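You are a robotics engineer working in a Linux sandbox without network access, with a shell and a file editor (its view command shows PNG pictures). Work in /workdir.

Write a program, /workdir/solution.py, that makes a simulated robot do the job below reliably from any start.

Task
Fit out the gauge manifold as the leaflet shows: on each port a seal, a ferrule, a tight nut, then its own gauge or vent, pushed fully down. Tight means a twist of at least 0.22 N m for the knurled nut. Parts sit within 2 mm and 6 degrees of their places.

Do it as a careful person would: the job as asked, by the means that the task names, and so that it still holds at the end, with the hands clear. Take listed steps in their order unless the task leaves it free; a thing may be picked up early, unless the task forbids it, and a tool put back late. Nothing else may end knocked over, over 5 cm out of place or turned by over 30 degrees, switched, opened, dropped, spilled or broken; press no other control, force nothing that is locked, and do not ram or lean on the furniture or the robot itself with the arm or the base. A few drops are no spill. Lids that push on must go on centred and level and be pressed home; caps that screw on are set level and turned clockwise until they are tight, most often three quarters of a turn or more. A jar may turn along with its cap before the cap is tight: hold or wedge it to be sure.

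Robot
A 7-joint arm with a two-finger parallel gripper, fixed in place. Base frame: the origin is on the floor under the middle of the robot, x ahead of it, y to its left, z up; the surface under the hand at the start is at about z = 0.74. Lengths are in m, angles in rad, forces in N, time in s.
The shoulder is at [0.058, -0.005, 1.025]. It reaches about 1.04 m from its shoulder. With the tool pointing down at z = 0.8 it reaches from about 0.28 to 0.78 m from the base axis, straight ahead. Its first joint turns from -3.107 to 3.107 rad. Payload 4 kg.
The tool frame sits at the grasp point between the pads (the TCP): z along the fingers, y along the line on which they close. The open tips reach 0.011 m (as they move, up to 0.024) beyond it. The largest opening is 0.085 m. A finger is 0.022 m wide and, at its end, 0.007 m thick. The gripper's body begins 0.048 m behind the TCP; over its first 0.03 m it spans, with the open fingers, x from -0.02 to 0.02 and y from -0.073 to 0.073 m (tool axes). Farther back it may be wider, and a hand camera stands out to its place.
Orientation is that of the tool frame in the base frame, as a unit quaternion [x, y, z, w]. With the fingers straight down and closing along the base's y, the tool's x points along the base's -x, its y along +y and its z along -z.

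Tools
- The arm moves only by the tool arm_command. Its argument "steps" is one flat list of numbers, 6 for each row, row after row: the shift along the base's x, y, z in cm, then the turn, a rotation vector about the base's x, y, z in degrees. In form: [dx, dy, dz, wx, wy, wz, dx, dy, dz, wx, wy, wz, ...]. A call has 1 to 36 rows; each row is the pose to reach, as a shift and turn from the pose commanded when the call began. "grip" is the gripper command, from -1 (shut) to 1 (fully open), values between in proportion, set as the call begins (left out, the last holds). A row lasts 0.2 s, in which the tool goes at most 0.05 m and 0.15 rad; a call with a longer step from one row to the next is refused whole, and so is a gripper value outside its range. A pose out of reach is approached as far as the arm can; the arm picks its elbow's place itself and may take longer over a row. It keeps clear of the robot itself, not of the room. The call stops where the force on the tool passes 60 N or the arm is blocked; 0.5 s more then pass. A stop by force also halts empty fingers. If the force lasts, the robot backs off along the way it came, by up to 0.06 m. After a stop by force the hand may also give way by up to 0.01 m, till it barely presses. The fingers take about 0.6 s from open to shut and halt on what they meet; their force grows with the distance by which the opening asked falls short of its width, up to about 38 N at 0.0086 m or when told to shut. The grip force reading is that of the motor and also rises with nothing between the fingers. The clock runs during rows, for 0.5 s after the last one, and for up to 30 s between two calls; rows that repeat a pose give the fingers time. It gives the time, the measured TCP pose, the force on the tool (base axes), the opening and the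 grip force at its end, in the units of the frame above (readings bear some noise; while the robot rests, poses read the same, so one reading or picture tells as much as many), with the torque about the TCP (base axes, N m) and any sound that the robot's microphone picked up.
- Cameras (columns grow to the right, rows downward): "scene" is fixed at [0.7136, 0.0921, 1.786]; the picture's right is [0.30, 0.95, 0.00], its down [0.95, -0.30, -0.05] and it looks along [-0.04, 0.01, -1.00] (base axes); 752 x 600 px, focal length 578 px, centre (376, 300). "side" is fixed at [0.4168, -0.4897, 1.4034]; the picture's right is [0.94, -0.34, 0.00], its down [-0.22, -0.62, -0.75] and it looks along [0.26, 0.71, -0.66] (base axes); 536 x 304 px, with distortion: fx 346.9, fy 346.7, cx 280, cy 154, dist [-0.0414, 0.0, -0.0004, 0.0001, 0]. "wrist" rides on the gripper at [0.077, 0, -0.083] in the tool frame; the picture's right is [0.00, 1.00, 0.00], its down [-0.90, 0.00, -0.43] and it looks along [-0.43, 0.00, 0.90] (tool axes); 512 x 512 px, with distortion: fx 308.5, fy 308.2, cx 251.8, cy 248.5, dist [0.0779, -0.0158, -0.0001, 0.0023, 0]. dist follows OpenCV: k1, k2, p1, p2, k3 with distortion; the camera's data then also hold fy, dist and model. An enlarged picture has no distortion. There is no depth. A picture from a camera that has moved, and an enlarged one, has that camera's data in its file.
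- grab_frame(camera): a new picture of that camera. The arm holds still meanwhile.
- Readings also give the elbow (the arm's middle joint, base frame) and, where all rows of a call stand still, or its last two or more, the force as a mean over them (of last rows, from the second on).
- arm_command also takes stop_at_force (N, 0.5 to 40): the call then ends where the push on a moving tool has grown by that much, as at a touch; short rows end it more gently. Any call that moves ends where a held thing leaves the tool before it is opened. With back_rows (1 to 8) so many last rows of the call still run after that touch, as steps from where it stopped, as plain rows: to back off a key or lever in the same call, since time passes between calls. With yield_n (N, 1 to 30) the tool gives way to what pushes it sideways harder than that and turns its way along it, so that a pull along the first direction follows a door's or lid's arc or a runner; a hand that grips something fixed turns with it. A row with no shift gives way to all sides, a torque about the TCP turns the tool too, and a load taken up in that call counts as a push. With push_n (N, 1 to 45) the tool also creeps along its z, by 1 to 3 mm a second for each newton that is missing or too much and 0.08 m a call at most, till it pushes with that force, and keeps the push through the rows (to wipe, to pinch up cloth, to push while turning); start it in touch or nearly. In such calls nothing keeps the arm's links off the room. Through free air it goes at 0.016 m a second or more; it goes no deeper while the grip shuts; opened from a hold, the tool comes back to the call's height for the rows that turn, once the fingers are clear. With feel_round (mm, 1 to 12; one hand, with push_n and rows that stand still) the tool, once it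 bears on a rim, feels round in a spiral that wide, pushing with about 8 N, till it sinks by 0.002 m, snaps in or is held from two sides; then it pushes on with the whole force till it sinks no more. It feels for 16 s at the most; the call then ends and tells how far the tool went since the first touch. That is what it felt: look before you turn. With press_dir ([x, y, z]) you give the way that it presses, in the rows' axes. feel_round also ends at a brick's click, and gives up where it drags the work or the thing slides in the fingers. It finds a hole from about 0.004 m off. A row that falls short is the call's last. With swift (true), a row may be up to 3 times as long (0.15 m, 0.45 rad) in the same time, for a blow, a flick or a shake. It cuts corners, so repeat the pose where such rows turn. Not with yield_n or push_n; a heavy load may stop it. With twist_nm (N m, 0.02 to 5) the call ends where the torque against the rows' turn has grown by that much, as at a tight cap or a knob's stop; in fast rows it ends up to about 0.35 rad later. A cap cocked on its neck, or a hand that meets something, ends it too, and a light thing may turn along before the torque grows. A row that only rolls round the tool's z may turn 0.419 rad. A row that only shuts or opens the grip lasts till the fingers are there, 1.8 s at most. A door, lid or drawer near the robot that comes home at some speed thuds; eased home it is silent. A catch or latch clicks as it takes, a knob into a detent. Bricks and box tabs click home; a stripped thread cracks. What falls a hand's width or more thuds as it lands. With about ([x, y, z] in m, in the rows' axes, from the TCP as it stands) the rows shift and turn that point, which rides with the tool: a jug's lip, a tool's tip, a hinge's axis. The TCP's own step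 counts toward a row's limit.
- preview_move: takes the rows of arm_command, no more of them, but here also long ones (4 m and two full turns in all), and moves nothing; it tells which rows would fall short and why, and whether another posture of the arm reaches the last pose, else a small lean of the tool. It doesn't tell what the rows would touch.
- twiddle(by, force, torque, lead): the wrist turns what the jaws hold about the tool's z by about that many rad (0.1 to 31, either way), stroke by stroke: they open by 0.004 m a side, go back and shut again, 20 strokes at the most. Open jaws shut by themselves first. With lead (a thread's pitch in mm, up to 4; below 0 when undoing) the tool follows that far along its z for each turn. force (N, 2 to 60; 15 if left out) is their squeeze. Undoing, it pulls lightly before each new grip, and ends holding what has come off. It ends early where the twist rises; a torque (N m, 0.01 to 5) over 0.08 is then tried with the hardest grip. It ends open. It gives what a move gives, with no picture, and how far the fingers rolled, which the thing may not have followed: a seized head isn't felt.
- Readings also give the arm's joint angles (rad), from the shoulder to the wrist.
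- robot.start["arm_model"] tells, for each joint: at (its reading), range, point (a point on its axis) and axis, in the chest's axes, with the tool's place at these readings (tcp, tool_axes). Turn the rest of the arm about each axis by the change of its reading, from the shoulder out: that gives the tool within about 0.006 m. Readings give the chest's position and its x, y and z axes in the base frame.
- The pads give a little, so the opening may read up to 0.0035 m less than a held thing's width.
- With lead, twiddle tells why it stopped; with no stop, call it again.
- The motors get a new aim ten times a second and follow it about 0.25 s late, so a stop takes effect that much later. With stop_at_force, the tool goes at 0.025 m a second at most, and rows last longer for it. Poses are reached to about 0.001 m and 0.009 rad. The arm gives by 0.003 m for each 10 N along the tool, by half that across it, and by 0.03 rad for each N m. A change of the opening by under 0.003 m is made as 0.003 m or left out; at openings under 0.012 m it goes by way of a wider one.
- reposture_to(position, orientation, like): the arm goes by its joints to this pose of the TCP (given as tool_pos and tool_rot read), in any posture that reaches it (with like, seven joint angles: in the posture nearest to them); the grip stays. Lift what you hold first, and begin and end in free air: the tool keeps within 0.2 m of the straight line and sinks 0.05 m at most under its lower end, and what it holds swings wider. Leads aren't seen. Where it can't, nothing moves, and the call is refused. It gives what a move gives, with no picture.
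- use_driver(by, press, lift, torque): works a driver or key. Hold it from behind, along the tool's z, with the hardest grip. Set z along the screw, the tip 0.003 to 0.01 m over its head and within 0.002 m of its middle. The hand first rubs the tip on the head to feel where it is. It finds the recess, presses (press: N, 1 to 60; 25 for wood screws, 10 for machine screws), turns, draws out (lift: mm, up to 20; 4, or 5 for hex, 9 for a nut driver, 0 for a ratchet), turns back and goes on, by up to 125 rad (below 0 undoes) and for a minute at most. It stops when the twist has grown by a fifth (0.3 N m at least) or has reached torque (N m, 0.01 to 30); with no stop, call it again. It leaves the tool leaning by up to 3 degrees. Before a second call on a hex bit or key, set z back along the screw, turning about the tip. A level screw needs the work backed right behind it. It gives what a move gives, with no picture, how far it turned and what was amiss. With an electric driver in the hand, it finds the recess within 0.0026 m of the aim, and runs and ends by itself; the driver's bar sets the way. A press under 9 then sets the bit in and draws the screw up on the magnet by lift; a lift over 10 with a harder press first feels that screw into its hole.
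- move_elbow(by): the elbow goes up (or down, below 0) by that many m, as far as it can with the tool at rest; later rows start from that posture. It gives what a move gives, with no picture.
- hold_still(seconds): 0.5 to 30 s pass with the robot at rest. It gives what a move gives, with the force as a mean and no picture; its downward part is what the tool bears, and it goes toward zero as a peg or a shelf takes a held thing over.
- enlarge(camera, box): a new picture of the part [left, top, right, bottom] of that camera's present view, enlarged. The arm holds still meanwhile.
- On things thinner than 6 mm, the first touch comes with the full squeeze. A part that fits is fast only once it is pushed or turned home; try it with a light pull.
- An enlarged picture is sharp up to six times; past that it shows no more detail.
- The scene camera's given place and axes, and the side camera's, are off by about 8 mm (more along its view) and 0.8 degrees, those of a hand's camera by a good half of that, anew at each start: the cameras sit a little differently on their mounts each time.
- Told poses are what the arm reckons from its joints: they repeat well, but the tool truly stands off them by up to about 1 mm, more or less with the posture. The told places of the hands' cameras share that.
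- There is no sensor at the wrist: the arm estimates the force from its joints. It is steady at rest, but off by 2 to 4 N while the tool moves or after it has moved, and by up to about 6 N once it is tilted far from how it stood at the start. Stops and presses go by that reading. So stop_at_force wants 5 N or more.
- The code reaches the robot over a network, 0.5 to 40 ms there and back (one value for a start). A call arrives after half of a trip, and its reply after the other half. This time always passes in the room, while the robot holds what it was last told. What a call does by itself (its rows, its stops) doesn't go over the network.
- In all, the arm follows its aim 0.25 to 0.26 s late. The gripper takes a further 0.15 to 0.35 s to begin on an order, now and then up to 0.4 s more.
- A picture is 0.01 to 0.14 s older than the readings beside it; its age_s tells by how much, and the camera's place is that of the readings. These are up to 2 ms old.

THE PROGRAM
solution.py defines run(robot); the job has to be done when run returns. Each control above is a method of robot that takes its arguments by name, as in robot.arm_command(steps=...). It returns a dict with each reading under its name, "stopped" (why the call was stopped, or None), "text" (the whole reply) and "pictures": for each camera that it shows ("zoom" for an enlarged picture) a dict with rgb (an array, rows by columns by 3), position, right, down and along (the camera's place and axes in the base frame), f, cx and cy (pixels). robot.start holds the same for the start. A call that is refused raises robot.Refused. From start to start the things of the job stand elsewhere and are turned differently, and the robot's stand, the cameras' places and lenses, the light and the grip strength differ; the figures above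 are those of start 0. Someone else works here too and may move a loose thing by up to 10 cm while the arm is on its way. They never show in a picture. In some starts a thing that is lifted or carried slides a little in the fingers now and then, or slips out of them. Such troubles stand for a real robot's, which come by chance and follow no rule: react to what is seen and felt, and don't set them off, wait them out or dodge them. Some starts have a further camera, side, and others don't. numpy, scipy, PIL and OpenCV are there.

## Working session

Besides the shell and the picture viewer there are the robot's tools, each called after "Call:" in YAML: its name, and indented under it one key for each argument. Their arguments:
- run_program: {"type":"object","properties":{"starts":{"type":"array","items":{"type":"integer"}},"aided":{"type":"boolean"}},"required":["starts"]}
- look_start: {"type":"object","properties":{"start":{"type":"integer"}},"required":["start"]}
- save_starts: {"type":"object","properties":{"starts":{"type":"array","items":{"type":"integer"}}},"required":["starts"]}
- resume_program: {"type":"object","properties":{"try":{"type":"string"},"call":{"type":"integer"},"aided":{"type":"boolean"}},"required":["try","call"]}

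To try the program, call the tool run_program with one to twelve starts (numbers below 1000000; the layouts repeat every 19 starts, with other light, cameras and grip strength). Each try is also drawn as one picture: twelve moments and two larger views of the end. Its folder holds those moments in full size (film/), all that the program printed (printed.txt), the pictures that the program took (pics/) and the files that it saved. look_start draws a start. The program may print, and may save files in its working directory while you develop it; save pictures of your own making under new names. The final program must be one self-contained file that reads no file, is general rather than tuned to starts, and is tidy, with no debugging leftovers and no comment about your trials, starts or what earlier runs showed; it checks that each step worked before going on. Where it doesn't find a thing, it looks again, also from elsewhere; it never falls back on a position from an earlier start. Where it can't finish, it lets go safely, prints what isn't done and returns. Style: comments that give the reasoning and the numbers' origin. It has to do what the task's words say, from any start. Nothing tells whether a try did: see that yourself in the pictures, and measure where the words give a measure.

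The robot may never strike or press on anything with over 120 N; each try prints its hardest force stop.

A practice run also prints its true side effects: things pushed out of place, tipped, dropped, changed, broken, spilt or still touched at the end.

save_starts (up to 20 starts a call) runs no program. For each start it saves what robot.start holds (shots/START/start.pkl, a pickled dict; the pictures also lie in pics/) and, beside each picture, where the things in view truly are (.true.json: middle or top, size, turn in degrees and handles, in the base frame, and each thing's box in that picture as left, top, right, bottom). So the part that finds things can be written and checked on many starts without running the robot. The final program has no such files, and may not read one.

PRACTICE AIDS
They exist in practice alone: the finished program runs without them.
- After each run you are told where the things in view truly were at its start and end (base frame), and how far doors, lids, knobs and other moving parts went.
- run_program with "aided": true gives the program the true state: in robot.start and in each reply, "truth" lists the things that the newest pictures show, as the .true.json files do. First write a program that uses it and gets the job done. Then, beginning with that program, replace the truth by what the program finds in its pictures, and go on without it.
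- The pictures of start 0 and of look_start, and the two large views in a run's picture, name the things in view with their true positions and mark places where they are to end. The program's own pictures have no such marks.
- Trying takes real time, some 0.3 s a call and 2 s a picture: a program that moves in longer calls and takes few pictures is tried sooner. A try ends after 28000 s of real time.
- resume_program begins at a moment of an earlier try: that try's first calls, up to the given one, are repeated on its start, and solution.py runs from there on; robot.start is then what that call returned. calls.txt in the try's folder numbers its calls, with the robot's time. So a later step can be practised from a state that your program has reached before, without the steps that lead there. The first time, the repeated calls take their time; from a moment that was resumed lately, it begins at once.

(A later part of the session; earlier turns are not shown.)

```bash
cd /workdir && cat dev/src/a_head.py dev/src/c_world.py
```

```text
"""Fits out the gauge manifold: a seal, a ferrule, a tight nut and a gauge on each of four ports.

The steps follow the leaflet: all seals, all ferrules, all nuts, then the gauges. The hand camera
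is first calibrated on the ports, which are bolted down. From then on each wide picture updates a
list of the loose things, and each grasp is chosen against that list for reach and clearance. A
part is measured on the table, again in the fingers, and last in its place.

Lengths are in m and angles in rad; the tables of shapes are in mm.
"""
import itertools
from contextlib import suppress
from copy import copy
from dataclasses import dataclass, replace
from functools import cached_property

import cv2
import numpy as np
from scipy.optimize import least_squares
from scipy.spatial.transform import Rotation

MM = 0.001
DEG = np.pi / 180
EAST, NORTH, UP = np.eye(3)


class Trouble(Exception):
    """A step did not work; the caller looks again and tries anew."""


class NoRoom(Trouble):
    """No grasp fits; something has to be set aside first."""


class Lost(Trouble):
    """A part is nowhere to be seen."""


# ---------------------------------------------------------------------------------- geometry

def unit(v):
    return v / np.linalg.norm(v, axis=-1, keepdims=True)


def wrap(angle):
    return (angle + np.pi) % (2 * np.pi) - np.pi


def heading(v):
    return np.arctan2(v[..., 1], v[..., 0])


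def gap(a, b):
    """Distance as seen from above."""
    return np.linalg.norm((a - b)[..., :2], axis=-1)


def turn(rotvec):
    return Rotation.from_rotvec(rotvec).as_matrix()


def lattice(*axes):
    """All combinations of the given values, one to a row."""
    return np.stack(np.meshgrid(*axes, indexing="ij"), -1).reshape(-1, len(axes)).astype(float)


def circle(radius, z=0.0, n=48):
    a = np.arange(n) * 2 * np.pi / n
    return np.stack([radius * np.cos(a), radius * np.sin(a), np.full(n, z)], 1)


@dataclass(eq=False)
class Pose:
    """A frame: its origin, and its axes as the columns of R."""
    p: np.ndarray
    R: np.ndarray

    @staticmethod
    def level(p, yaw=0.0):
        return Pose(np.array(p, float), turn(UP * yaw))

    @property
    def axis(self):
        return self.R[:, 2]

    @property
    def yaw(self):
        return heading(self.R[:, 0])

    def __call__(self, local):
        return np.asarray(local) @ self.R.T + self.p

    def __mul__(self, inner):
        return Pose(self(inner.p), self.R @ inner.R)

    def local(self, points):
        return (np.asarray(points) - self.p) @ self.R

    def inverse(self):
        return Pose(self.local(np.zeros(3)), self.R.T)

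    def shifted(self, by):
        return Pose(self.p + by, self.R)

    def turned(self, rotvec, pivot):
        R = turn(rotvec)
        return Pose(R @ (self.p - pivot) + pivot, R @ self.R)


# ------------------------------------------------------------------------------------ shapes
# All sizes were measured in enlarged pictures of the calibrated hand camera.

MAT, WHITE, DARK, YELLOW, RED, BLUE, GREEN, OTHER, STEEL, BRASS = range(10)
SHINE = {STEEL: WHITE, BRASS: YELLOW}   # bare metal has a colour only where it mirrors the ceiling


class Shape:
    """A turned part. Its outline runs up the outside and, for a ring, down the inside, as
    (radius, height over the foot) and, for a gauge, the finish of the stretch that follows."""

    def __init__(self, name, outline, creases, grip_at=0.0):
        self.name = name
        self.outline = np.array([row[:2] for row in outline]) * MM
        self.finishes = [row[-1] for row in outline]
        self.creases = np.array(creases) * MM   # the circles that show as edges
        self.radius, self.height = self.outline.max(0)
        self.grip_at = grip_at * MM             # the height at which the pads bear
        # The section on a 0.25 mm raster, shrunk so that no surface hides itself.
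        section = np.zeros((480, 128), np.uint8)
        cv2.fillPoly(section, [np.round(self.outline / (0.25 * MM) + [0, 8]).astype(np.int32)], 1)
        self.section = cv2.erode(section, np.ones((3, 3), np.uint8))

    def hides(self, points, eye):
        """Which points, given in the part's frame, it hides from an eye in that frame."""
        walk = points[:, None] + unit(eye - points)[:, None] * np.geomspace(MM, 0.11, 40)[:, None]
        r = np.clip(np.hypot(walk[..., 0], walk[..., 1]) / (0.25 * MM) + 0.5, 0, 127).astype(int)
        z = np.clip(walk[..., 2] / (0.25 * MM) + 8.5, 0, 479).astype(int)
        return self.section[z, r].any(1)

    def stretches(self):
        return zip(self.outline, self.outline[1:], self.finishes)

    def edges(self, eye):
        """Points on the visible creases and long flanks, and the way the edge runs at each."""
        points = [circle(r, z, 72) for r, z in self.creases]
        ways = [np.cross(UP, ring) for ring in points]
        for (r0, z0), (r1, z1), _ in self.stretches():
            if r0 == r1 and z1 - z0 > 10 * MM and np.hypot(*eye[:2]) > 1.3 * r0:
                spread = np.arccos(r0 / np.hypot(*eye[:2]))
                for a in heading(eye) + np.array([-spread, spread]):
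                    points.append(lattice([r0 * np.cos(a)], [r0 * np.sin(a)], np.arange(z0, z1, MM)))
                    ways.append(np.tile(UP, (len(points[-1]), 1)))
        points, ways = np.vstack(points), unit(np.vstack(ways))
        seen = ~self.hides(points, eye)
        return points[seen], ways[seen]


class Torus(Shape):
    """A ring of round cord: its edges are its outline, which depends on the eye."""

    def edges(self, eye):
        cord = self.height / 2
        core = circle(self.radius - cord, cord, 72)
        ways = unit(np.cross(UP, core))
        out = cord * unit(np.cross(ways, eye - core))
        return np.vstack([core + out, core - out]), np.vstack([ways, ways])


SEAL = Torus("seal", [(10, 2), (10.6, 0), (13.4, 0), (14, 2), (13.4, 4), (10.6, 4)], creases=[], grip_at=2)
FERRULE = Shape("ferrule", [(14, 0), (14, 9), (13, 10), (10.7, 10), (9.8, 9), (9.8, 0)],
                creases=[(14, 9), (13, 10), (10.7, 10), (9.8, 9)], grip_at=7)
NUT = Shape("nut", [(20.5, 0), (20.5, 17), (19.7, 18), (11.3, 18), (10, 17), (10, 14), (17, 14), (17, 0)],
            creases=[(20.5, 17), (19.7, 18), (11.3, 18), (10, 17)], grip_at=9)
UPENDED_NUT = Shape("upended nut", [(20.5, 0), (20.5, 17), (19.7, 18), (18, 18), (17, 17), (17, 4), (10, 4), (10, 0)],
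                    creases=[(20.5, 17), (19.7, 18), (18, 18), (17, 17), (10, 4)])
PORT = Shape("port", [(15, 0), (15, 9), (16.8, 11), (16.8, 19.3), (16.2, 20), (15, 20), (14.2, 19.3),
                      (14.2, 12.8), (10.6, 12.8), (9.9, 12), (9.9, 0)],
             creases=[(16.8, 19.3), (16.2, 20), (15, 20), (14.2, 19.3), (10.6, 12.8)])

STEM = [(0, 0, OTHER), (9.5, 0, STEEL), (9.5, 42, OTHER)]
VENT = Shape("vent fitting",
             STEM + [(13, 42, BRASS), (13, 70, BRASS), (4.5, 70, OTHER), (4.5, 76, YELLOW),
                     (17.2, 76, YELLOW), (17.2, 90, YELLOW), (15, 92, YELLOW), (0, 92, YELLOW)],
             creases=[(9.5, 0), (13, 42), (13, 70), (17.2, 76), (17, 90), (15, 92)], grip_at=83)
COLD_CATHODE = Shape("cold cathode gauge",
                     STEM + [(17, 42, STEEL), (17, 50, BLUE), (25, 50, BLUE), (25, 94, BLUE),
                             (23, 96, BLUE), (7, 96, STEEL), (7, 110, STEEL), (0, 110, STEEL)],
                     creases=[(9.5, 0), (25, 50), (25, 94), (23, 96), (7, 110)], grip_at=78)
THERMOCOUPLE = Shape("thermocouple gauge",
                     STEM + [(15.8, 42, GREEN), (15.8, 84, GREEN), (14.8, 84, DARK), (14.8, 93, DARK),
                             (14, 94, DARK), (3.8, 94, DARK), (3.8, 105, DARK), (0, 105, DARK)],
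                     creases=[(9.5, 0), (15.8, 42), (15.8, 84), (14.8, 93), (14, 94), (3.8, 105)], grip_at=70)
THERMAL = Shape("thermal gauge",
                STEM + [(13, 42, STEEL), (13, 50, RED), (20, 50, RED), (20, 97, RED), (17, 100, RED),
                        (6, 100, DARK), (6, 108, DARK), (0, 108, DARK)],
                creases=[(9.5, 0), (20, 50), (20, 97), (17, 100), (6, 108)], grip_at=80)

RINGS = (SEAL, FERRULE, NUT)
# In the leaflet's order from the yellow end cap: VENT, HIGH VAC, FORELINE, ROUGH.
GAUGES = (VENT, COLD_CATHODE, THERMOCOUPLE, THERMAL)
PAINT = {VENT: YELLOW, COLD_CATHODE: BLUE, THERMOCOUPLE: GREEN, THERMAL: RED}

# The manifold's frame lies on the table under the middle of its bar, x away from the end cap.
PORT_FEET = np.array([[x, 0, 56] for x in (-120, -40, 40, 120)]) * MM
BAR_TOP = 52 * MM
MAT_END, MAT_FRONT = 0.44, 0.26   # the mat, which lies under it, reaches this far along x and y
END_CAP = np.array([-176, 0, 50]) * MM
RIDGE_Y, RIDGE_TOP = 30 * MM, 15 * MM   # the seals lie on two ridges that run along their board's x
LEAFLET_SLOPE = np.array([0, np.sin(30 * DEG), np.cos(30 * DEG)])   # from its lower edge, x, up


@dataclass(eq=False)
class Thing:
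    """A loose part; the origin of its pose is the middle of its foot."""
    shape: Shape
    pose: Pose
    score: float = 0.0    # how well it matched when it was last seen
    askew: bool = False   # a ring that may not lie flat, or the right way up, as its pose says
    steep: bool = False   # such a ring on its side; then its faces look along the y of its pose

    @property
    def middle(self):
        return self.pose(UP * self.shape.height / 2)

    @property
    def upright(self):
        return self.pose.axis[2] > 0.7


# ------------------------------------------------------------------------------------- bench

def block(pose, centre, half, top, rounding=0.0, owner=None):
    """An obstacle as seen from above: a rectangle with rounded corners, solid from `top` down.
    `centre` and `half` (mm) are in the frame `pose`; `top` (mm) is over its origin."""
    x, y, _ = pose(np.append(centre, 0) * MM)
    return (x, y, pose.yaw, half[0] * MM, half[1] * MM, rounding * MM, pose.p[2] + top * MM), owner


def box_corners(pose, low, high):
    return pose(lattice(*zip(low, high)) * MM)


def part_corners(shape, pose):
    return pose(np.vstack([circle(r + MM, z, 12) for r, z in shape.outline]))


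class Bench:
    """What is known of the table: the furniture, the loose parts and what each port holds."""

    def __init__(self, manifold):
        self.manifold = manifold
        self.ports = list(manifold(PORT_FEET))
        self.rack = self.board = self.leaflet = None
        self.spots = np.empty((0, 3))   # places on the mat, in easy reach, where a part could be set aside
        self.things = []
        self.fitted = [[] for _ in PORT_FEET]

    @property
    def table(self):
        return self.manifold.p[2]

    def loose(self, shape):
        return [thing for thing in self.things if thing.shape is shape]

    def wanted(self, shape):
        """How many parts of this kind are not yet on the manifold."""
        return (len(self.ports) if shape in RINGS else 1) - sum(shape in f for f in self.fitted)

    def missing(self):
        """The kind of each part that is neither on the manifold nor known to lie somewhere."""
        return [shape for shape in GAUGES + RINGS for _ in range(self.wanted(shape) - len(self.loose(shape)))]

    def part_blocks(self, thing):
        """Gauges stand on thin stems and fall at a touch, so they get 3 mm more room."""
        shape, pose = thing.shape, thing.pose
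        size, tall = shape.radius / MM, shape.height / MM
        if shape in RINGS:
            return [block(pose, (0, 0), (0, 0), 2 * size if thing.askew else tall, size, thing)]
        if thing.upright:
            shoulder = max(z for r, z in shape.outline if r > 0.012) / MM
            return [block(pose, (0, 0), (0, 0), shoulder + 3, size + 3, thing),
                    block(pose, (0, 0), (0, 0), tall + 3, 10, thing)]
        along = Pose.level([*pose.p[:2], self.table], heading(pose.axis))
        return [block(along, (21, 0), (21, 10), size + 11, 1, thing),
                block(along, ((tall + 42) / 2, 0), ((tall - 42) / 2, size), 2 * size, 1, thing)]

    def blocks(self):
        """All obstacles, each with the loose thing or the port that it belongs to, if any."""
        m = self.manifold
        found = [block(m, (0, 0), (155, 22.5), BAR_TOP / MM), block(m, (-169, 0), (14, 22.5), 56)]
        for x in (-99, 99):   # the brackets, and their bolt heads
            found += [block(m, (x, 0), (16, 64), 6), block(m, (x, 0), (0, 53), 12, 6)]
        for i, (foot, fitted) in enumerate(zip(self.ports, self.fitted)):
            at, top = Pose.level(foot), (35, 20.5) if NUT in fitted else (27 if FERRULE in fitted else 20, 17)
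            found.append(block(at, (0, 0), (0, 0), *top, owner=i))
            found += [b for shape in fitted if shape in GAUGES
                      for b in ((row, i) for row, _ in self.part_blocks(Thing(shape, at)))]
        if self.rack:
            found.append(block(self.rack, (0, 0), (65, 65), 32, 2))
        if self.board:
            found.append(block(self.board, (0, 0), (55, 55), 6, 1))
            found += [block(self.board, (0, y), (46, 6), 15, owner=self.board) for y in (-30, 30)]
        if self.leaflet:   # its slope as a flight of steps, with 12 mm to spare: it stands loose
            for y, z in np.linspace(0, 300, 16)[1:, None] * LEAFLET_SLOPE[1:]:
                found.append(block(self.leaflet, (0, y + 15), (215, 22), z + 5, 12))
        return found + [b for thing in self.things for b in self.part_blocks(thing)]

    def clearance(self, points, radii=0.0, ignore=()):
        """The least distance of spheres (..., n, 3) from the obstacles; below 0 they overlap."""
        rows = np.array([row for row, owner in self.blocks() if owner is None or owner not in ignore], np.float32)
        points = points.astype(np.float32)
        least = np.full(points.shape[:-2], np.inf)
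        low, high = (f(points.reshape(-1, 3), 0) for f in (np.min, np.max))
        for x, y, yaw, half_x, half_y, rounding, top in rows:
            size = np.hypot(half_x, half_y) + rounding + np.max(radii) + 0.03
            if top < low[2] - np.max(radii) - 0.03 or np.any(np.maximum(low[:2] - (x, y), (x, y) - high[:2]) > size):
                continue
            dx, dy = points[..., 0] - x, points[..., 1] - y
            u = np.abs(dx * np.cos(yaw) + dy * np.sin(yaw)) - half_x
            v = np.abs(dy * np.cos(yaw) - dx * np.sin(yaw)) - half_y
            side = np.hypot(np.maximum(u, 0), np.maximum(v, 0)) + np.minimum(np.maximum(u, v), 0) - rounding
            over = points[..., 2] - top
            distance = np.hypot(np.maximum(side, 0), np.maximum(over, 0)) + np.minimum(np.maximum(side, over), 0)
            least = np.minimum(least, (distance - radii).min(-1))
        return least

    def in_sight(self, thing, eye):
        """Whether most of the part's top shows from there."""
        rim = thing.pose(circle(thing.shape.radius, thing.shape.height, 12))
        lines = rim[:, None] + (eye - rim)[:, None] * np.linspace(0.03, 1, 40)[:, None]
        return np.mean(self.clearance(lines, ignore=[thing]) > 0) > 0.8

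    def may_hold_part(self, point, on_bar=False):
        """On or hard by the mat, off the manifold and this side of the leaflet."""
        x, y, _ = self.manifold.local(point)
        over_bar = -0.19 < x < 0.16 and abs(y) < 0.028
        if abs(x) > MAT_END + 0.05 or not -0.35 < y < MAT_FRONT + 0.03 or (over_bar and not on_bar):
            return False
        if self.leaflet is None:
            return True
        x, y, _ = self.leaflet.local(point)
        return y < 0 or (abs(x) > 0.22 and y < 0.12)

    def free_seats(self, shape, lying=False):
        """The roomiest places for setting a part aside; lying, for each of four ways that it may point."""
        chosen, level = [], self.table + MM * (shape is SEAL)   # the tips stand out under a seal
        for way in np.array([180, 90, -90, 0]) * DEG if lying else [None]:
            seats = [resting(shape, spot, level, bearing(spot) + way if lying else None) for spot in self.spots]
            rooms = self.clearance(np.array([part_corners(shape, seat) for seat in seats])) if seats else []
            apart = []
            for i in np.argsort(rooms)[::-1]:
                if rooms[i] > 15 * MM and all(gap(seats[i].p, other.p) > 0.07 for other in apart):
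                    apart.append(seats[i])
            chosen += enumerate(apart[:4])
        return [seat for _, seat in sorted(chosen, key=lambda ranked: ranked[0])]

    def cover_furniture(self, view, like=None):
        """Covers all of it, or only what could pass for that kind of ring."""
        grey = like in (None, NUT)
        view.cover(box_corners(self.manifold, (-184, -21, 14), (-166, 21, 56)))
        for foot, fitted in zip(self.ports, self.fitted):
            if grey or like in fitted:
                radius, top = (21, 31) if grey else (16, 27)
                view.cover(foot + np.vstack([circle(radius * MM, z * MM, 12) for z in (10, top)]))
            for shape in set(fitted) & set(GAUGES):
                view.cover(part_corners(shape, Pose.level(foot)))
        if grey:
            view.cover(box_corners(self.manifold, (-184, -23, 0), (156, 23, 55)))
        if grey and self.rack:
            view.cover(box_corners(self.rack, (-67, -67, 0), (67, 67, 31)))
        if like is NUT:
            for x, y in lattice([-99, 99], [-1, 1]):
                view.cover(box_corners(self.manifold, (x - 17, y * 24, 0), (x + 17, y * 65, 8)))
            if self.board:
                view.cover(box_corners(self.board, (-57, -57, 0), (57, 57, 7)))
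        if self.leaflet:
            face = self.leaflet(on_leaflet(frame_points(215, 152, 0, 10)))
            face = face[view.camera.local(face)[:, 2] > 0.02]
            if len(face):
                view.cover(face)

    def on_board(self, point):
        return self.board is not None and np.abs(self.board.local(point)[:2]).max() < 0.05

    def spot(self, view):
        """The loose parts in a picture."""
        found = []
        view.cover(box_corners(self.manifold, (-184, -21, 14), (-168, 21, 55)))   # the cap is as yellow as the vent
        for shape in GAUGES:
            if self.wanted(shape):
                pose, score = find_gauge(view, shape, self.table, self.may_hold_part)
                # A gauge scores 0.63 to 0.9, and a ferrule up to 0.6 as the vent's knob.
                if score > (0.68 if shape is VENT else 0.55) and view.amid_mat(pose.p):
                    found.append(Thing(shape, pose, score))
        self.cover_furniture(view)
        for thing in found:
            view.cover(part_corners(thing.shape, thing.pose))
        centre = view.on_plane(np.array(view.rgb.shape[1::-1]) / 2, self.table)
        reach = min(0.55, np.linalg.norm(centre - view.camera.p) * max(view.rgb.shape) / 2 / view.f * 1.2)
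        # Nuts stand out best, and a ferrule's shadow can pass for a seal: hence order and limits.
        for shape, least in ((NUT, 0.8), (FERRULE, 0.55), (SEAL, 0.8)):
            if not self.wanted(shape):
                continue
            rings = [ring for ring in find_rings(view, shape, self.table, centre, reach, least)
                     if not self.on_board(ring[1]) and view.amid_mat(ring[1])]
            if shape is SEAL:   # holes and shadows are dark rings too, so it has to lie on bare mat
                rings = [ring for ring in rings if view.share(MAT, ring[1] + circle(0.02)).mean() > 0.4]
                if self.board:
                    rings += [ring for ring in find_rings(view, shape, self.table + RIDGE_TOP, self.board.p, 0.06, 0.6)
                              if self.on_board(ring[1])]
            found += [Thing(shape, Pose.level(foot), score) for score, foot in rings if self.may_hold_part(foot)
                      and all(gap(foot, other.middle) > 0.02 for other in found if other.shape in RINGS)]
        for thing in found:   # a seal beside the ridges is not as high as it was taken to be
            if thing.shape is SEAL and self.on_board(thing.middle):
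                thing.askew = abs(abs(self.board.local(thing.middle)[1]) - RIDGE_Y) > 8 * MM
        return found

    def glimpses(self, view):
        """Where the paint of a missing gauge shows in a picture that has been taken in."""
        return [point for shape in GAUGES if shape in self.missing()
                for point in view.blobs(PAINT[shape], self.table + shape.radius, 150e-6)
                if self.may_hold_part(point) and view.amid_mat(point)
                and all(gap(point, thing.middle) > 0.02 for thing in self.things)]

    def strays(self, view, shape):
        """Patches of a ring's colour and size in an enlargement that nothing known accounts for."""
        self.cover_furniture(view, like=shape)
        for thing in self.things:
            if shape is not SEAL or thing.shape in (SEAL, THERMAL):   # red in the shade is brown
                view.cover(part_corners(thing.shape, thing.pose))
        found = []
        for pixel, *sides in ring_patches(view, shape):
            # It rests on the first thing that the line of sight meets.
            line = np.linspace(view.camera.p, view.on_plane(pixel, self.table), 300)
            z = line[np.append(self.clearance(line[:-1, None], ignore=self.things) < 0, True).argmax(), 2]
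            middle = view.on_plane(pixel, z + shape.radius / 2)
            halves = [view.on_plane(pixel + side, middle[2]) - middle for side in sides]
            short, long = sorted(halves, key=np.linalg.norm)
            narrow, wide = np.linalg.norm([short, long], axis=1)
            right_size = abs(wide / shape.radius - 1) < 0.24 and narrow > 0.3 * shape.height
            on_mat = shape is not NUT or view.share(MAT, middle + circle(0.03)).mean() > 0.3   # much else is grey
            if right_size and on_mat and self.may_hold_part(middle, on_bar=True):
                pose = Pose.level([*middle[:2], z], heading(long))
                found.append(Thing(shape, pose, askew=True, steep=narrow < 0.8 * wide))
        log('strays', shape.name, [(t.pose.p, round(t.pose.yaw / DEG), t.steep) for t in found]) #DEV
        return found

    def update(self, view):
        """Takes in a picture. A part is struck off only where bare mat or board shows in its place."""
        self.rack = self.rack and follow_square(view, RACK_LOOK, self.rack)
        self.board = self.board and follow_square(view, BOARD_LOOK, self.board)
        found = self.spot(view)
        gone = [old for old in self.things if view.share(WHITE if self.on_board(old.middle) else MAT, old.pose(
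            circle(0.85 * old.shape.radius, old.shape.grip_at, 16))).mean() > 0.85]
        doubted = [old for old in self.things if old.askew]
        self.things = [thing for thing in self.things if thing not in gone]
        for new in found:
            new.askew |= any(old.shape is new.shape and gap(new.middle, old.middle) < 0.02 for old in doubted)
            twins = [old for old in self.loose(new.shape) if new.shape in GAUGES or gap(new.middle, old.middle) < 0.02]
            if all((gap(new.middle, old.middle) < 0.02 and new.upright == old.upright) or new.score > 0.9 * old.score
                   for old in twins):
                self.things = [thing for thing in self.things if thing not in twins] + [new]
        for old in gone:   # a ring that has not turned up elsewhere may be standing there on its side
            if old.shape in RINGS and old.shape in self.missing():
                self.things.append(replace(old, askew=True))
        log('things', ' '.join('%s%s(%.3f %.3f %.2f)' % (t.shape.name[:7], '_ASKEW' if t.askew else '' if t.upright else '_LYING', *t.middle[:2], t.score) for t in self.things)) #DEV
```

```bash
cd /workdir && cat dev/src/d_arm.py dev/src/e_plan.py
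```

```text
# --------------------------------------------------------------------------------------- arm

# From the arm's model: the shoulder on the first joint's axis, the two links, and the hand.
SHOULDER = np.array([0.06, 0.0, 1.025])
UPPER_ARM, FOREARM, HAND = 0.421, 0.314, 0.31
STRETCH = 0.722                # shoulder to wrist; 0.735 would be a straight elbow
FULL_OPENING = 0.085
CAMERA = np.array([0.077, 0.0, -0.083])
CAMERA_AXIS = np.array([-0.43, 0.0, 0.903])
FINGERS_DOWN = np.diag([1.0, -1.0, -1.0])


def attitude(yaw, tilt=0.0):
    """Tool axes. `yaw` is the heading of the camera's side, and `tilt` swings the fingers from
    straight down towards that side."""
    return Rotation.from_euler("ZY", [yaw, -tilt]).as_matrix() @ FINGERS_DOWN


def bearing(point):
    return heading(point - SHOULDER)


def wrist_of(pose):
    """The middle of the wrist, from the shoulder."""
    return pose.p - HAND * pose.axis - SHOULDER


def posture(pose):
    """Joint angles with the elbow straight over the line from shoulder to wrist. Rows never flip
    the wrist, so it is always taken as bent the same way."""
    wrist = wrist_of(pose)
    length = np.clip(np.linalg.norm(wrist), 0.2, STRETCH)
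    lift = (np.arctan2(gap(wrist, 0), wrist[2])
            - np.arccos((UPPER_ARM**2 + length**2 - FOREARM**2) / (2 * UPPER_ARM * length)))
    bend = np.arccos((length**2 - UPPER_ARM**2 - FOREARM**2) / (2 * UPPER_ARM * FOREARM))
    M = Rotation.from_euler("ZY", [heading(wrist), lift + bend]).as_matrix().T @ pose.R
    pitch = np.arccos(np.clip(M[2, 2], -1, 1))
    return np.array([heading(wrist), lift, 0, bend, -heading(M[:, 2]), pitch, heading(M[2])])


def strain(pose):
    """A cost for a pose's posture; infinite out of reach, near a joint's stop (3.05 for those that
    roll, 2.04 for the wrist's bend) or near a straight wrist, where the elbow swings about."""
    wrist = wrist_of(pose)
    if not 0.29 < np.linalg.norm(wrist) <= STRETCH or gap(wrist, 0) < 0.2:
        return np.inf
    roll, bend, spin = np.abs(posture(pose)[4:])
    if roll > 2.3 or spin > 2.6 or not 0.3 < bend < 1.9:
        return np.inf
    return 0.04 * roll**2 + 0.07 * spin**2 + 3 * max(0, 0.6 - bend)


def tip_length(width):
    """How far the tips stand beyond the TCP. The fingers swing on 57.5 mm links, and a touch on
    the table at a known opening gave the offset."""
    return np.sqrt(0.0575**2 - (width / 2 - 0.0055) ** 2) - 0.0337


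def finger_points(width, side):
    """A finger's pad and its joints in the tool's frame, as two convex bodies."""
    y, tip = width / 2 / MM, tip_length(width) / MM
    across = np.linspace(-11, 11, 5)
    pad = np.vstack([lattice(across, [y, y + 7], [tip]), lattice(across, [y + 13], tip - np.arange(6, 37, 6)),
                     lattice([-11, 11], [y], tip - np.arange(6, 37, 6))])
    joints = np.vstack([lattice([-14, 0, 14], [y + out], [tip - back])
                        for out, back in ((2, 38), (12, 37), (22, 38), (32, 47), (32, 58), (2, 58))])
    return pad * [1, side, 1] * MM, joints * [1, side, 1] * MM


def link_points(side):
    """The links that carry a finger."""
    return np.vstack([lattice([-20, 20], [side * y], [-z]) for y, z in
                      ((7, 48), (21, 48), (35, 44), (50, 48), (62, 54), (72, 62))]) * MM


def hand_bodies(width):
    """What the hand camera sees of the hand, as convex bodies in the tool's frame."""
    bodies = [lattice([-24, 24], [-50, 50], [-58, -70]) * MM]
    for side in (-1, 1):
        pad, joints = finger_points(width, side)
        bodies += [pad, np.vstack([joints, link_points(side)[4:]])]
    return bodies


def hand_spheres(width):
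    """The whole hand as spheres in the tool's frame, measured in pictures of it."""
    points = np.vstack([*finger_points(width, 1), *finger_points(width, -1), link_points(1), link_points(-1)])
    bulk = np.array([(0, 0, -z, 39) for z in range(112, 290, 25)]          # body and wrist
                    + [(0, 0, -310, 56), (0, -52, -82, 22), (0, 52, -82, 22)]
                    + [(80, 0, -100, 25), (50, 0, -115, 17), (52, -24, -152, 31), (52, 24, -152, 31)]) * MM  # cameras
    return np.vstack([points, bulk[:, :3]]), np.append(np.zeros(len(points)), bulk[:, 3])


def between(a, b, share):
    """A pose on the way from a to b. The wrist swings round the shoulder, which keeps it within
    reach, and its joints turn evenly, which keeps them off their stops."""
    ends = [np.array([gap(wrist_of(pose), 0), pose.p[2], *posture(pose)]) for pose in (a, b)]
    out, z, swing_angle, lift, _, bend, roll, pitch, spin = (1 - share) * ends[0] + share * ends[1]
    R = (Rotation.from_euler("ZY", [swing_angle, lift + bend])
         * Rotation.from_euler("ZYZ", [-roll, pitch, np.pi - spin])).as_matrix()
    p = SHOULDER + out * np.array([np.cos(swing_angle), np.sin(swing_angle), 0]) + HAND * R[:, 2]
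    return Pose(np.array([p[0], p[1], z]), R)


def straight(a, b, share):
    rotvec = Rotation.from_matrix(b.R @ a.R.T).as_rotvec()
    return Pose(a.p + share * (b.p - a.p), turn(share * rotvec) @ a.R)


def rows_between(a, b, way, step=0.04):
    """Poses from a to b, at most `step` and 0.125 rad apart, with a gentle start and end."""
    shares = np.linspace(0, 1, 25)
    poses = [way(a, b, share) for share in shares]
    rows = np.cumsum([0] + [max(np.linalg.norm(q.p - p.p) / step, 1e-6,
                                Rotation.from_matrix(q.R @ p.R.T).magnitude() / 0.125)
                            for p, q in zip(poses, poses[1:])])
    count = int(np.ceil(rows[-1]))
    paces = np.ones(count) if count < 2 else np.array([0.4, *np.ones(count - 1), 0.6 if count > 2 else 0.7])
    return [way(a, b, share) for share in np.interp(np.cumsum(paces) / paces.sum() * rows[-1], rows, shares)]


class Arm:
    """The robot's calls in terms of poses; keeps the latest readings and the camera's correction."""

    def __init__(self, robot):
        self.robot = robot
        self.mount = np.zeros(6)
        self.gain = None
        self.note(robot.start)

    def note(self, reply, aim=None, pressing=False):
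        """Rows count from the commanded pose. The measured one trails it by up to 1.5 mm for a while,
        and by more in a push; so the aim is kept, and only eased towards the reading, lest an offset persist."""
        self.reply = reply #DEV
        self.pose = Pose(np.array(reply["tool_pos"]), Rotation.from_quat(reply["tool_rot"]).as_matrix())
        self.width = reply["width"]
        self.joints = np.array(reply["joint angles"])
        kept = aim and not reply["stopped"] and np.linalg.norm(aim.p - self.pose.p) < (10 if pressing else 2.5) * MM
        self.aim = straight(aim, self.pose, 0.2) if kept else self.pose
        return reply["stopped"]

    def steps(self, poses):
        return [float(x) for pose in poses for x in
                (*(pose.p - self.aim.p) * 100,
                 *Rotation.from_matrix(pose.R @ self.aim.R.T).as_rotvec(degrees=True))]

    def follow(self, poses, **options):
        """Runs through the poses and rests at the last; gives the reason if it was stopped."""
        poses = poses + poses[-1:]
        for first in range(0, len(poses), 36):
            rows = poses[first:first + 36]
            reply = self.robot.arm_command(steps=self.steps(rows), **options)
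            stopped = self.note(reply, rows[-1], pressing="stop_at_force" in options)
            log('off', (self.pose.p - rows[-1].p) * 1000) if 2.5 * MM < np.linalg.norm(rows[-1].p - self.pose.p) and 'stop_at_force' not in options else 0 #DEV
            if stopped or np.linalg.norm(rows[-1].p - self.pose.p) > 15 * MM:
                log('STOP', (self.pose.p - rows[-1].p) * 1000, len(rows), self.joints.round(2), posture(self.pose).round(2), self.reply['ft_force'], (stopped or self.reply['text'])[:70]) if 'stop_at_force' not in options else 0 #DEV
                return stopped or "the arm fell short"

    def feel_round(self, reach, force):
        """Feels in a spiral for the hole under the held part, and pushes it in."""
        self.note(self.robot.arm_command(steps=[0] * 12, feel_round=reach / MM, push_n=force, press_dir=[0, 0, -1]))

    def move(self, goal, step=0.04, **options):
        return self.follow(rows_between(self.pose, goal, straight, step), **options)

    @staticmethod
    def grip_value(width):
        return float(np.clip(2 * width / FULL_OPENING - 1, -1, 1))

    def grip(self, width):
        """Drives the fingers to this opening; gives the opening that they reach."""
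        self.note(self.robot.arm_command(steps=[0] * 6, grip=self.grip_value(width)), self.aim, pressing=True)
        return self.width

    def reposture(self, pose):
        self.note(self.robot.reposture_to(position=pose.p.tolist(), like=posture(pose).tolist(),
                                          orientation=Rotation.from_matrix(pose.R).as_quat().tolist()))

    def picture(self, u, v, size):
        """The square of the hand camera's view that reaches `size` pixels each way from (u, v)."""
        left, top = int(u - size), int(v - size)
        reply = self.robot.enlarge(camera="wrist", box=[left, top, left + int(2 * size), top + int(2 * size)])
        view = View(reply["pictures"]["zoom"], self.mount, self.gain if size < 256 else None)
        self.gain = view.gain
        for body in hand_bodies(self.width + 2 * MM):
            view.cover(self.pose(body))
        return view

    def look(self, at=None, half=None):
        """The whole view, or the square of that half-width about a point."""
        if at is None:
            return self.picture(256, 256, 256)
        seen = self.pose.local(at) - CAMERA
        depth = max(seen @ CAMERA_AXIS, 0.03)
        size = np.clip(308.5 * half / depth, 43, 255)   # sharp up to six times
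        u, v = 308.5 * np.array([seen[1], seen @ np.cross(CAMERA_AXIS, NORTH)]) / depth + (252, 248)
        return self.picture(*np.clip([u, v], size, 512 - size), size)

    def tiles(self):
        """The view ahead of the hand in enlargements, which overlap by more than a ring's width."""
        return [self.picture(u, v, 100) for u, v in lattice([100, 256, 412], [100, 256])]


def camera_pose(target, distance, yaw, tilt):
    """The tool's pose that has `target` in the middle of the hand camera's picture."""
    R = attitude(yaw, tilt)
    return Pose(target - R @ (CAMERA + distance * CAMERA_AXIS), R)



# ---------------------------------------------------------------------------------- planning

CRUISE = 0.125                 # over the table; the tallest loose gauge stands 0.110
# The fingers' angle to a part's axis, the likeliest first; from 90 on, they suit only what lies.
TILTS = np.array([0, 10, 20, -10, 30, -20, 40, -30, 50, 58, -40, 65, 72, -50, -58,
                  90, -90, -72, 105, -105, 120, -120, 135, -135]) * DEG
SPINS = np.arange(36) * 10 * DEG
STROKE_STEP = 5                # degrees
LIFTING_REACH = 0.87           # the shoulder can't lift the heaviest gauge from 0.92 m, and barely from 0.9


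def shut_width(shape):
    """The opening with the part in the fingers. The rubber seal holds only as a slim oval."""
    return 12.8 * MM if shape is SEAL else 2 * shape.radius


def open_width(shape):
    return 2 * shape.radius + (8 if shape in RINGS else 16) * MM


def straight_rise(shape):
    """How far the hand goes straight up or down at a part: a gauge's stem is 35 mm in its port."""
    return (22 if shape in RINGS else 45) * MM


def hold_for(shape, tilt, higher=0.0):
    """The tool's pose in the part's frame, closing along its y; `higher` makes the grasp less deep."""
    R, tip = attitude(0, tilt), tip_length(shut_width(shape))
    if shape in GAUGES:   # 9 mm of pad beyond the axis leave the tips clear of the table under a lying one
        return Pose(UP * shape.grip_at - R[:, 2] * (tip - 9 * MM + higher), R)
    # The pads' lowest corner stays over the port's rim, which the ferrule enters by 3 mm. The seal
    # flips out unless they reach down to its foot; much deeper, they would also grip its ridge.
    # Tilted, the corner moves in on the part's axis, so that the pads still bear from 1.5 mm over it.
    low = {SEAL: -2.2 if 0 < abs(tilt) < 35 * DEG else -0.8, FERRULE: 4, NUT: 3}[shape] * MM + higher
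    slope, side = max(np.tan(abs(tilt)), 0.01), -1 if tilt < 0 else 1
    behind = np.clip(1.5 * (1 / slope - slope), -5, 11 * np.cos(tilt)) * MM
    return Pose(np.array([-side * behind, 0, low]) - R @ [-side * 11 * MM, 0, tip], R)


def loaded(width, shape=None, hold=None):
    """The hand's spheres together with points on what it holds, which may brush what it lay against."""
    points, radii = hand_spheres(width)
    load = np.empty((0, 3)) if shape is None else part_corners(shape, hold.inverse())
    return np.vstack([points, load]), np.append(radii, np.full(len(load), -2 * MM))


def lowest(pose, spheres):
    return (pose(spheres[0])[:, 2] - spheres[1]).min()


def raised(pose, spheres, floor, way=UP):
    """The pose, lifted that way till all is over `floor` and drawn in as far as the reach asks."""
    pose = pose.shifted(way * max(0, floor - lowest(pose, spheres)) / way[2])
    wrist = wrist_of(pose)
    excess = gap(wrist, 0) - np.sqrt(max((STRETCH - 4 * MM) ** 2 - wrist[2] ** 2, 0.1))
    return pose.shifted(-max(excess, 0) * unit(wrist * [1, 1, 0]))


@dataclass
class Approach:
    """The way down to a grasp: from `hover` to `above`, and then straight to `goal`."""
    cost: float
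    hover: Pose
    above: Pose
    goal: Pose


def best_approach(bench, thing, hold, ignore, start):
    """Spins the hand round a part; gives the approach with the most room, or None."""
    shape, at = thing.shape, thing.pose
    empty, full = hand_spheres(open_width(shape)), loaded(shut_width(shape), shape, hold)
    on_ridge = shape is SEAL and not thing.askew and bench.on_board(at.p) and at.p[2] > bench.table + RIDGE_TOP / 2
    options, paths = [], []
    for spin in SPINS + (bench.board.yaw - at.yaw if on_ridge else 0):
        goal = at * Pose.level(np.zeros(3), spin) * hold
        # The fingers point downwards and close on a level line; round a lying gauge they may lean, for reach.
        lean = abs(goal.R[2, 1])
        if (goal.axis[2] > -0.25 or lean > (0.1 if shape in RINGS else 0.55)
                or lowest(goal, empty) < bench.table - 0.3 * MM or strain(goal) == np.inf):
            continue
        # A seal is best taken across its ridge; any other way, the tips bear on the ridge.
        on_top = on_ridge and abs(goal.R[:, 1] @ bench.board.R[:, 0]) > 0.1
        if on_top and lowest(goal, empty) < at.p[2] - 0.3 * MM:
            continue
        # What is too heavy to lift out there slides in along the table till it comes off.
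        excess = max(0, gap(goal.p, SHOULDER) - LIFTING_REACH) if shape is COLD_CATHODE else 0
        drawn = goal.shifted(-excess * unit(goal.axis * [1, 1, 0])) if excess else goal
        above = drawn.shifted(UP * straight_rise(shape))
        # Rising partly backwards keeps the part in the camera's view.
        hover = raised(above, full, max(bench.table + CRUISE, at.p[2] + 0.06), unit(UP - goal.axis))
        cost = max(strain(pose) for pose in (goal, above, hover))
        if cost < np.inf:
            slant, detour = np.arccos(min(1, -goal.axis[2])), Rotation.from_matrix(hover.R @ start.R.T).magnitude()
            cost += 0.6 * slant + 0.4 * slant**2 + 0.05 * detour + 3 * lean + 0.7 * on_top
            cost += 3 * thing.steep * abs(np.sin(spin))
            options.append(Approach(cost, hover, above, goal))
            path = [straight(above, hover, share) for share in np.linspace(0, 1, 5)]
            paths.append([np.vstack([a(empty[0]), b(full[0])]) for a, b in zip([goal] + path, [above] + path)])
            if shape is COLD_CATHODE:
                slid = [straight(goal, drawn, k / 6) if excess else above for k in range(1, 6)]
                paths[-1] += [np.vstack([pose(empty[0]), pose(full[0])]) for pose in slid]
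            if thing.askew:   # the fingers must not shut on what it lies on
                paths[-1].append(np.vstack([goal(hand_spheres(shut_width(shape))[0]), above(full[0])]))
    if not options:
        return None
    ignore = [*ignore, bench.board] if on_ridge else ignore
    rooms = bench.clearance(np.array(paths), np.append(empty[1], full[1]), ignore).min(1)
    for option, room in zip(options, rooms):
        option.cost += 3 * max(0, 1 - room / (12 * MM)) ** 2
        option.room = room #DEV
    return min((o for o, room in zip(options, rooms) if room > 0.5 * MM), key=lambda o: o.cost, default=None)


@dataclass
class Plan:
    cost: float
    thing: Thing
    pick: Approach


def best_plan(bench, things, seat, ignore, start):
    """Which of these things to take, and how, so that it can be set down at `seat`."""
    best, shape = None, things[0].shape
    # Beside a bracket, a ring can still be taken by its upper part; a lying gauge leaves more room to lean.
    heights = {SEAL: [0], FERRULE: (0, 2.8), NUT: (0, 4.5, 10)}.get(shape, [0] if things[0].upright else (0, 4.5))
    for higher, tilt in lattice(np.array(heights) * MM, TILTS):
        cost = 0.6 * max(0, -tilt) + 2.5 * higher / min(shape.height, NUT.height)   # tilted back, the camera sees less
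        hold = hold_for(shape, tilt, higher)
        for thing in things:
            if best and best.cost < cost + 0.6 * abs(tilt) * (thing.upright + (seat.axis[2] > 0.7)):   # it can't win
                continue
            pick = best_approach(bench, thing, hold, [thing, *ignore], start)
            if pick is None or (best and best.cost < cost + pick.cost):
                continue
            put = best_approach(bench, Thing(shape, seat), hold, [thing, *ignore], pick.goal)
            total = put and cost + pick.cost + put.cost + 0.3 * gap(pick.hover.p, start.p)
            if put and (best is None or total < best.cost):
                best = Plan(total, thing, pick)
                best.put, best.tilt, best.higher = put, tilt, higher #DEV
    return best


def nut_stroke(bench, foot, ignore):
    """The tool's poses along the longest clockwise stroke for which there is room."""
    points, radii = hand_spheres(open_width(NUT))
    best = []
    for tilt in np.array([0, 8, 16, 25]) * DEG:
        poses = [Pose.level(foot, bearing(foot) + spin) * hold_for(NUT, tilt)
                 for spin in np.arange(120, -121, -STROKE_STEP) * DEG]
        rooms = bench.clearance(np.array([pose(points) for pose in poses]), radii, ignore)
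        stroke = []
        for pose, room in zip(poses, rooms):
            stroke = stroke + [pose] if room > 5 * MM and strain(pose.shifted(UP * straight_rise(NUT))) < np.inf else []
            best = max(best, stroke, key=len)
        if len(best) > 18:
            return best
    return best if len(best) > 9 else None
```

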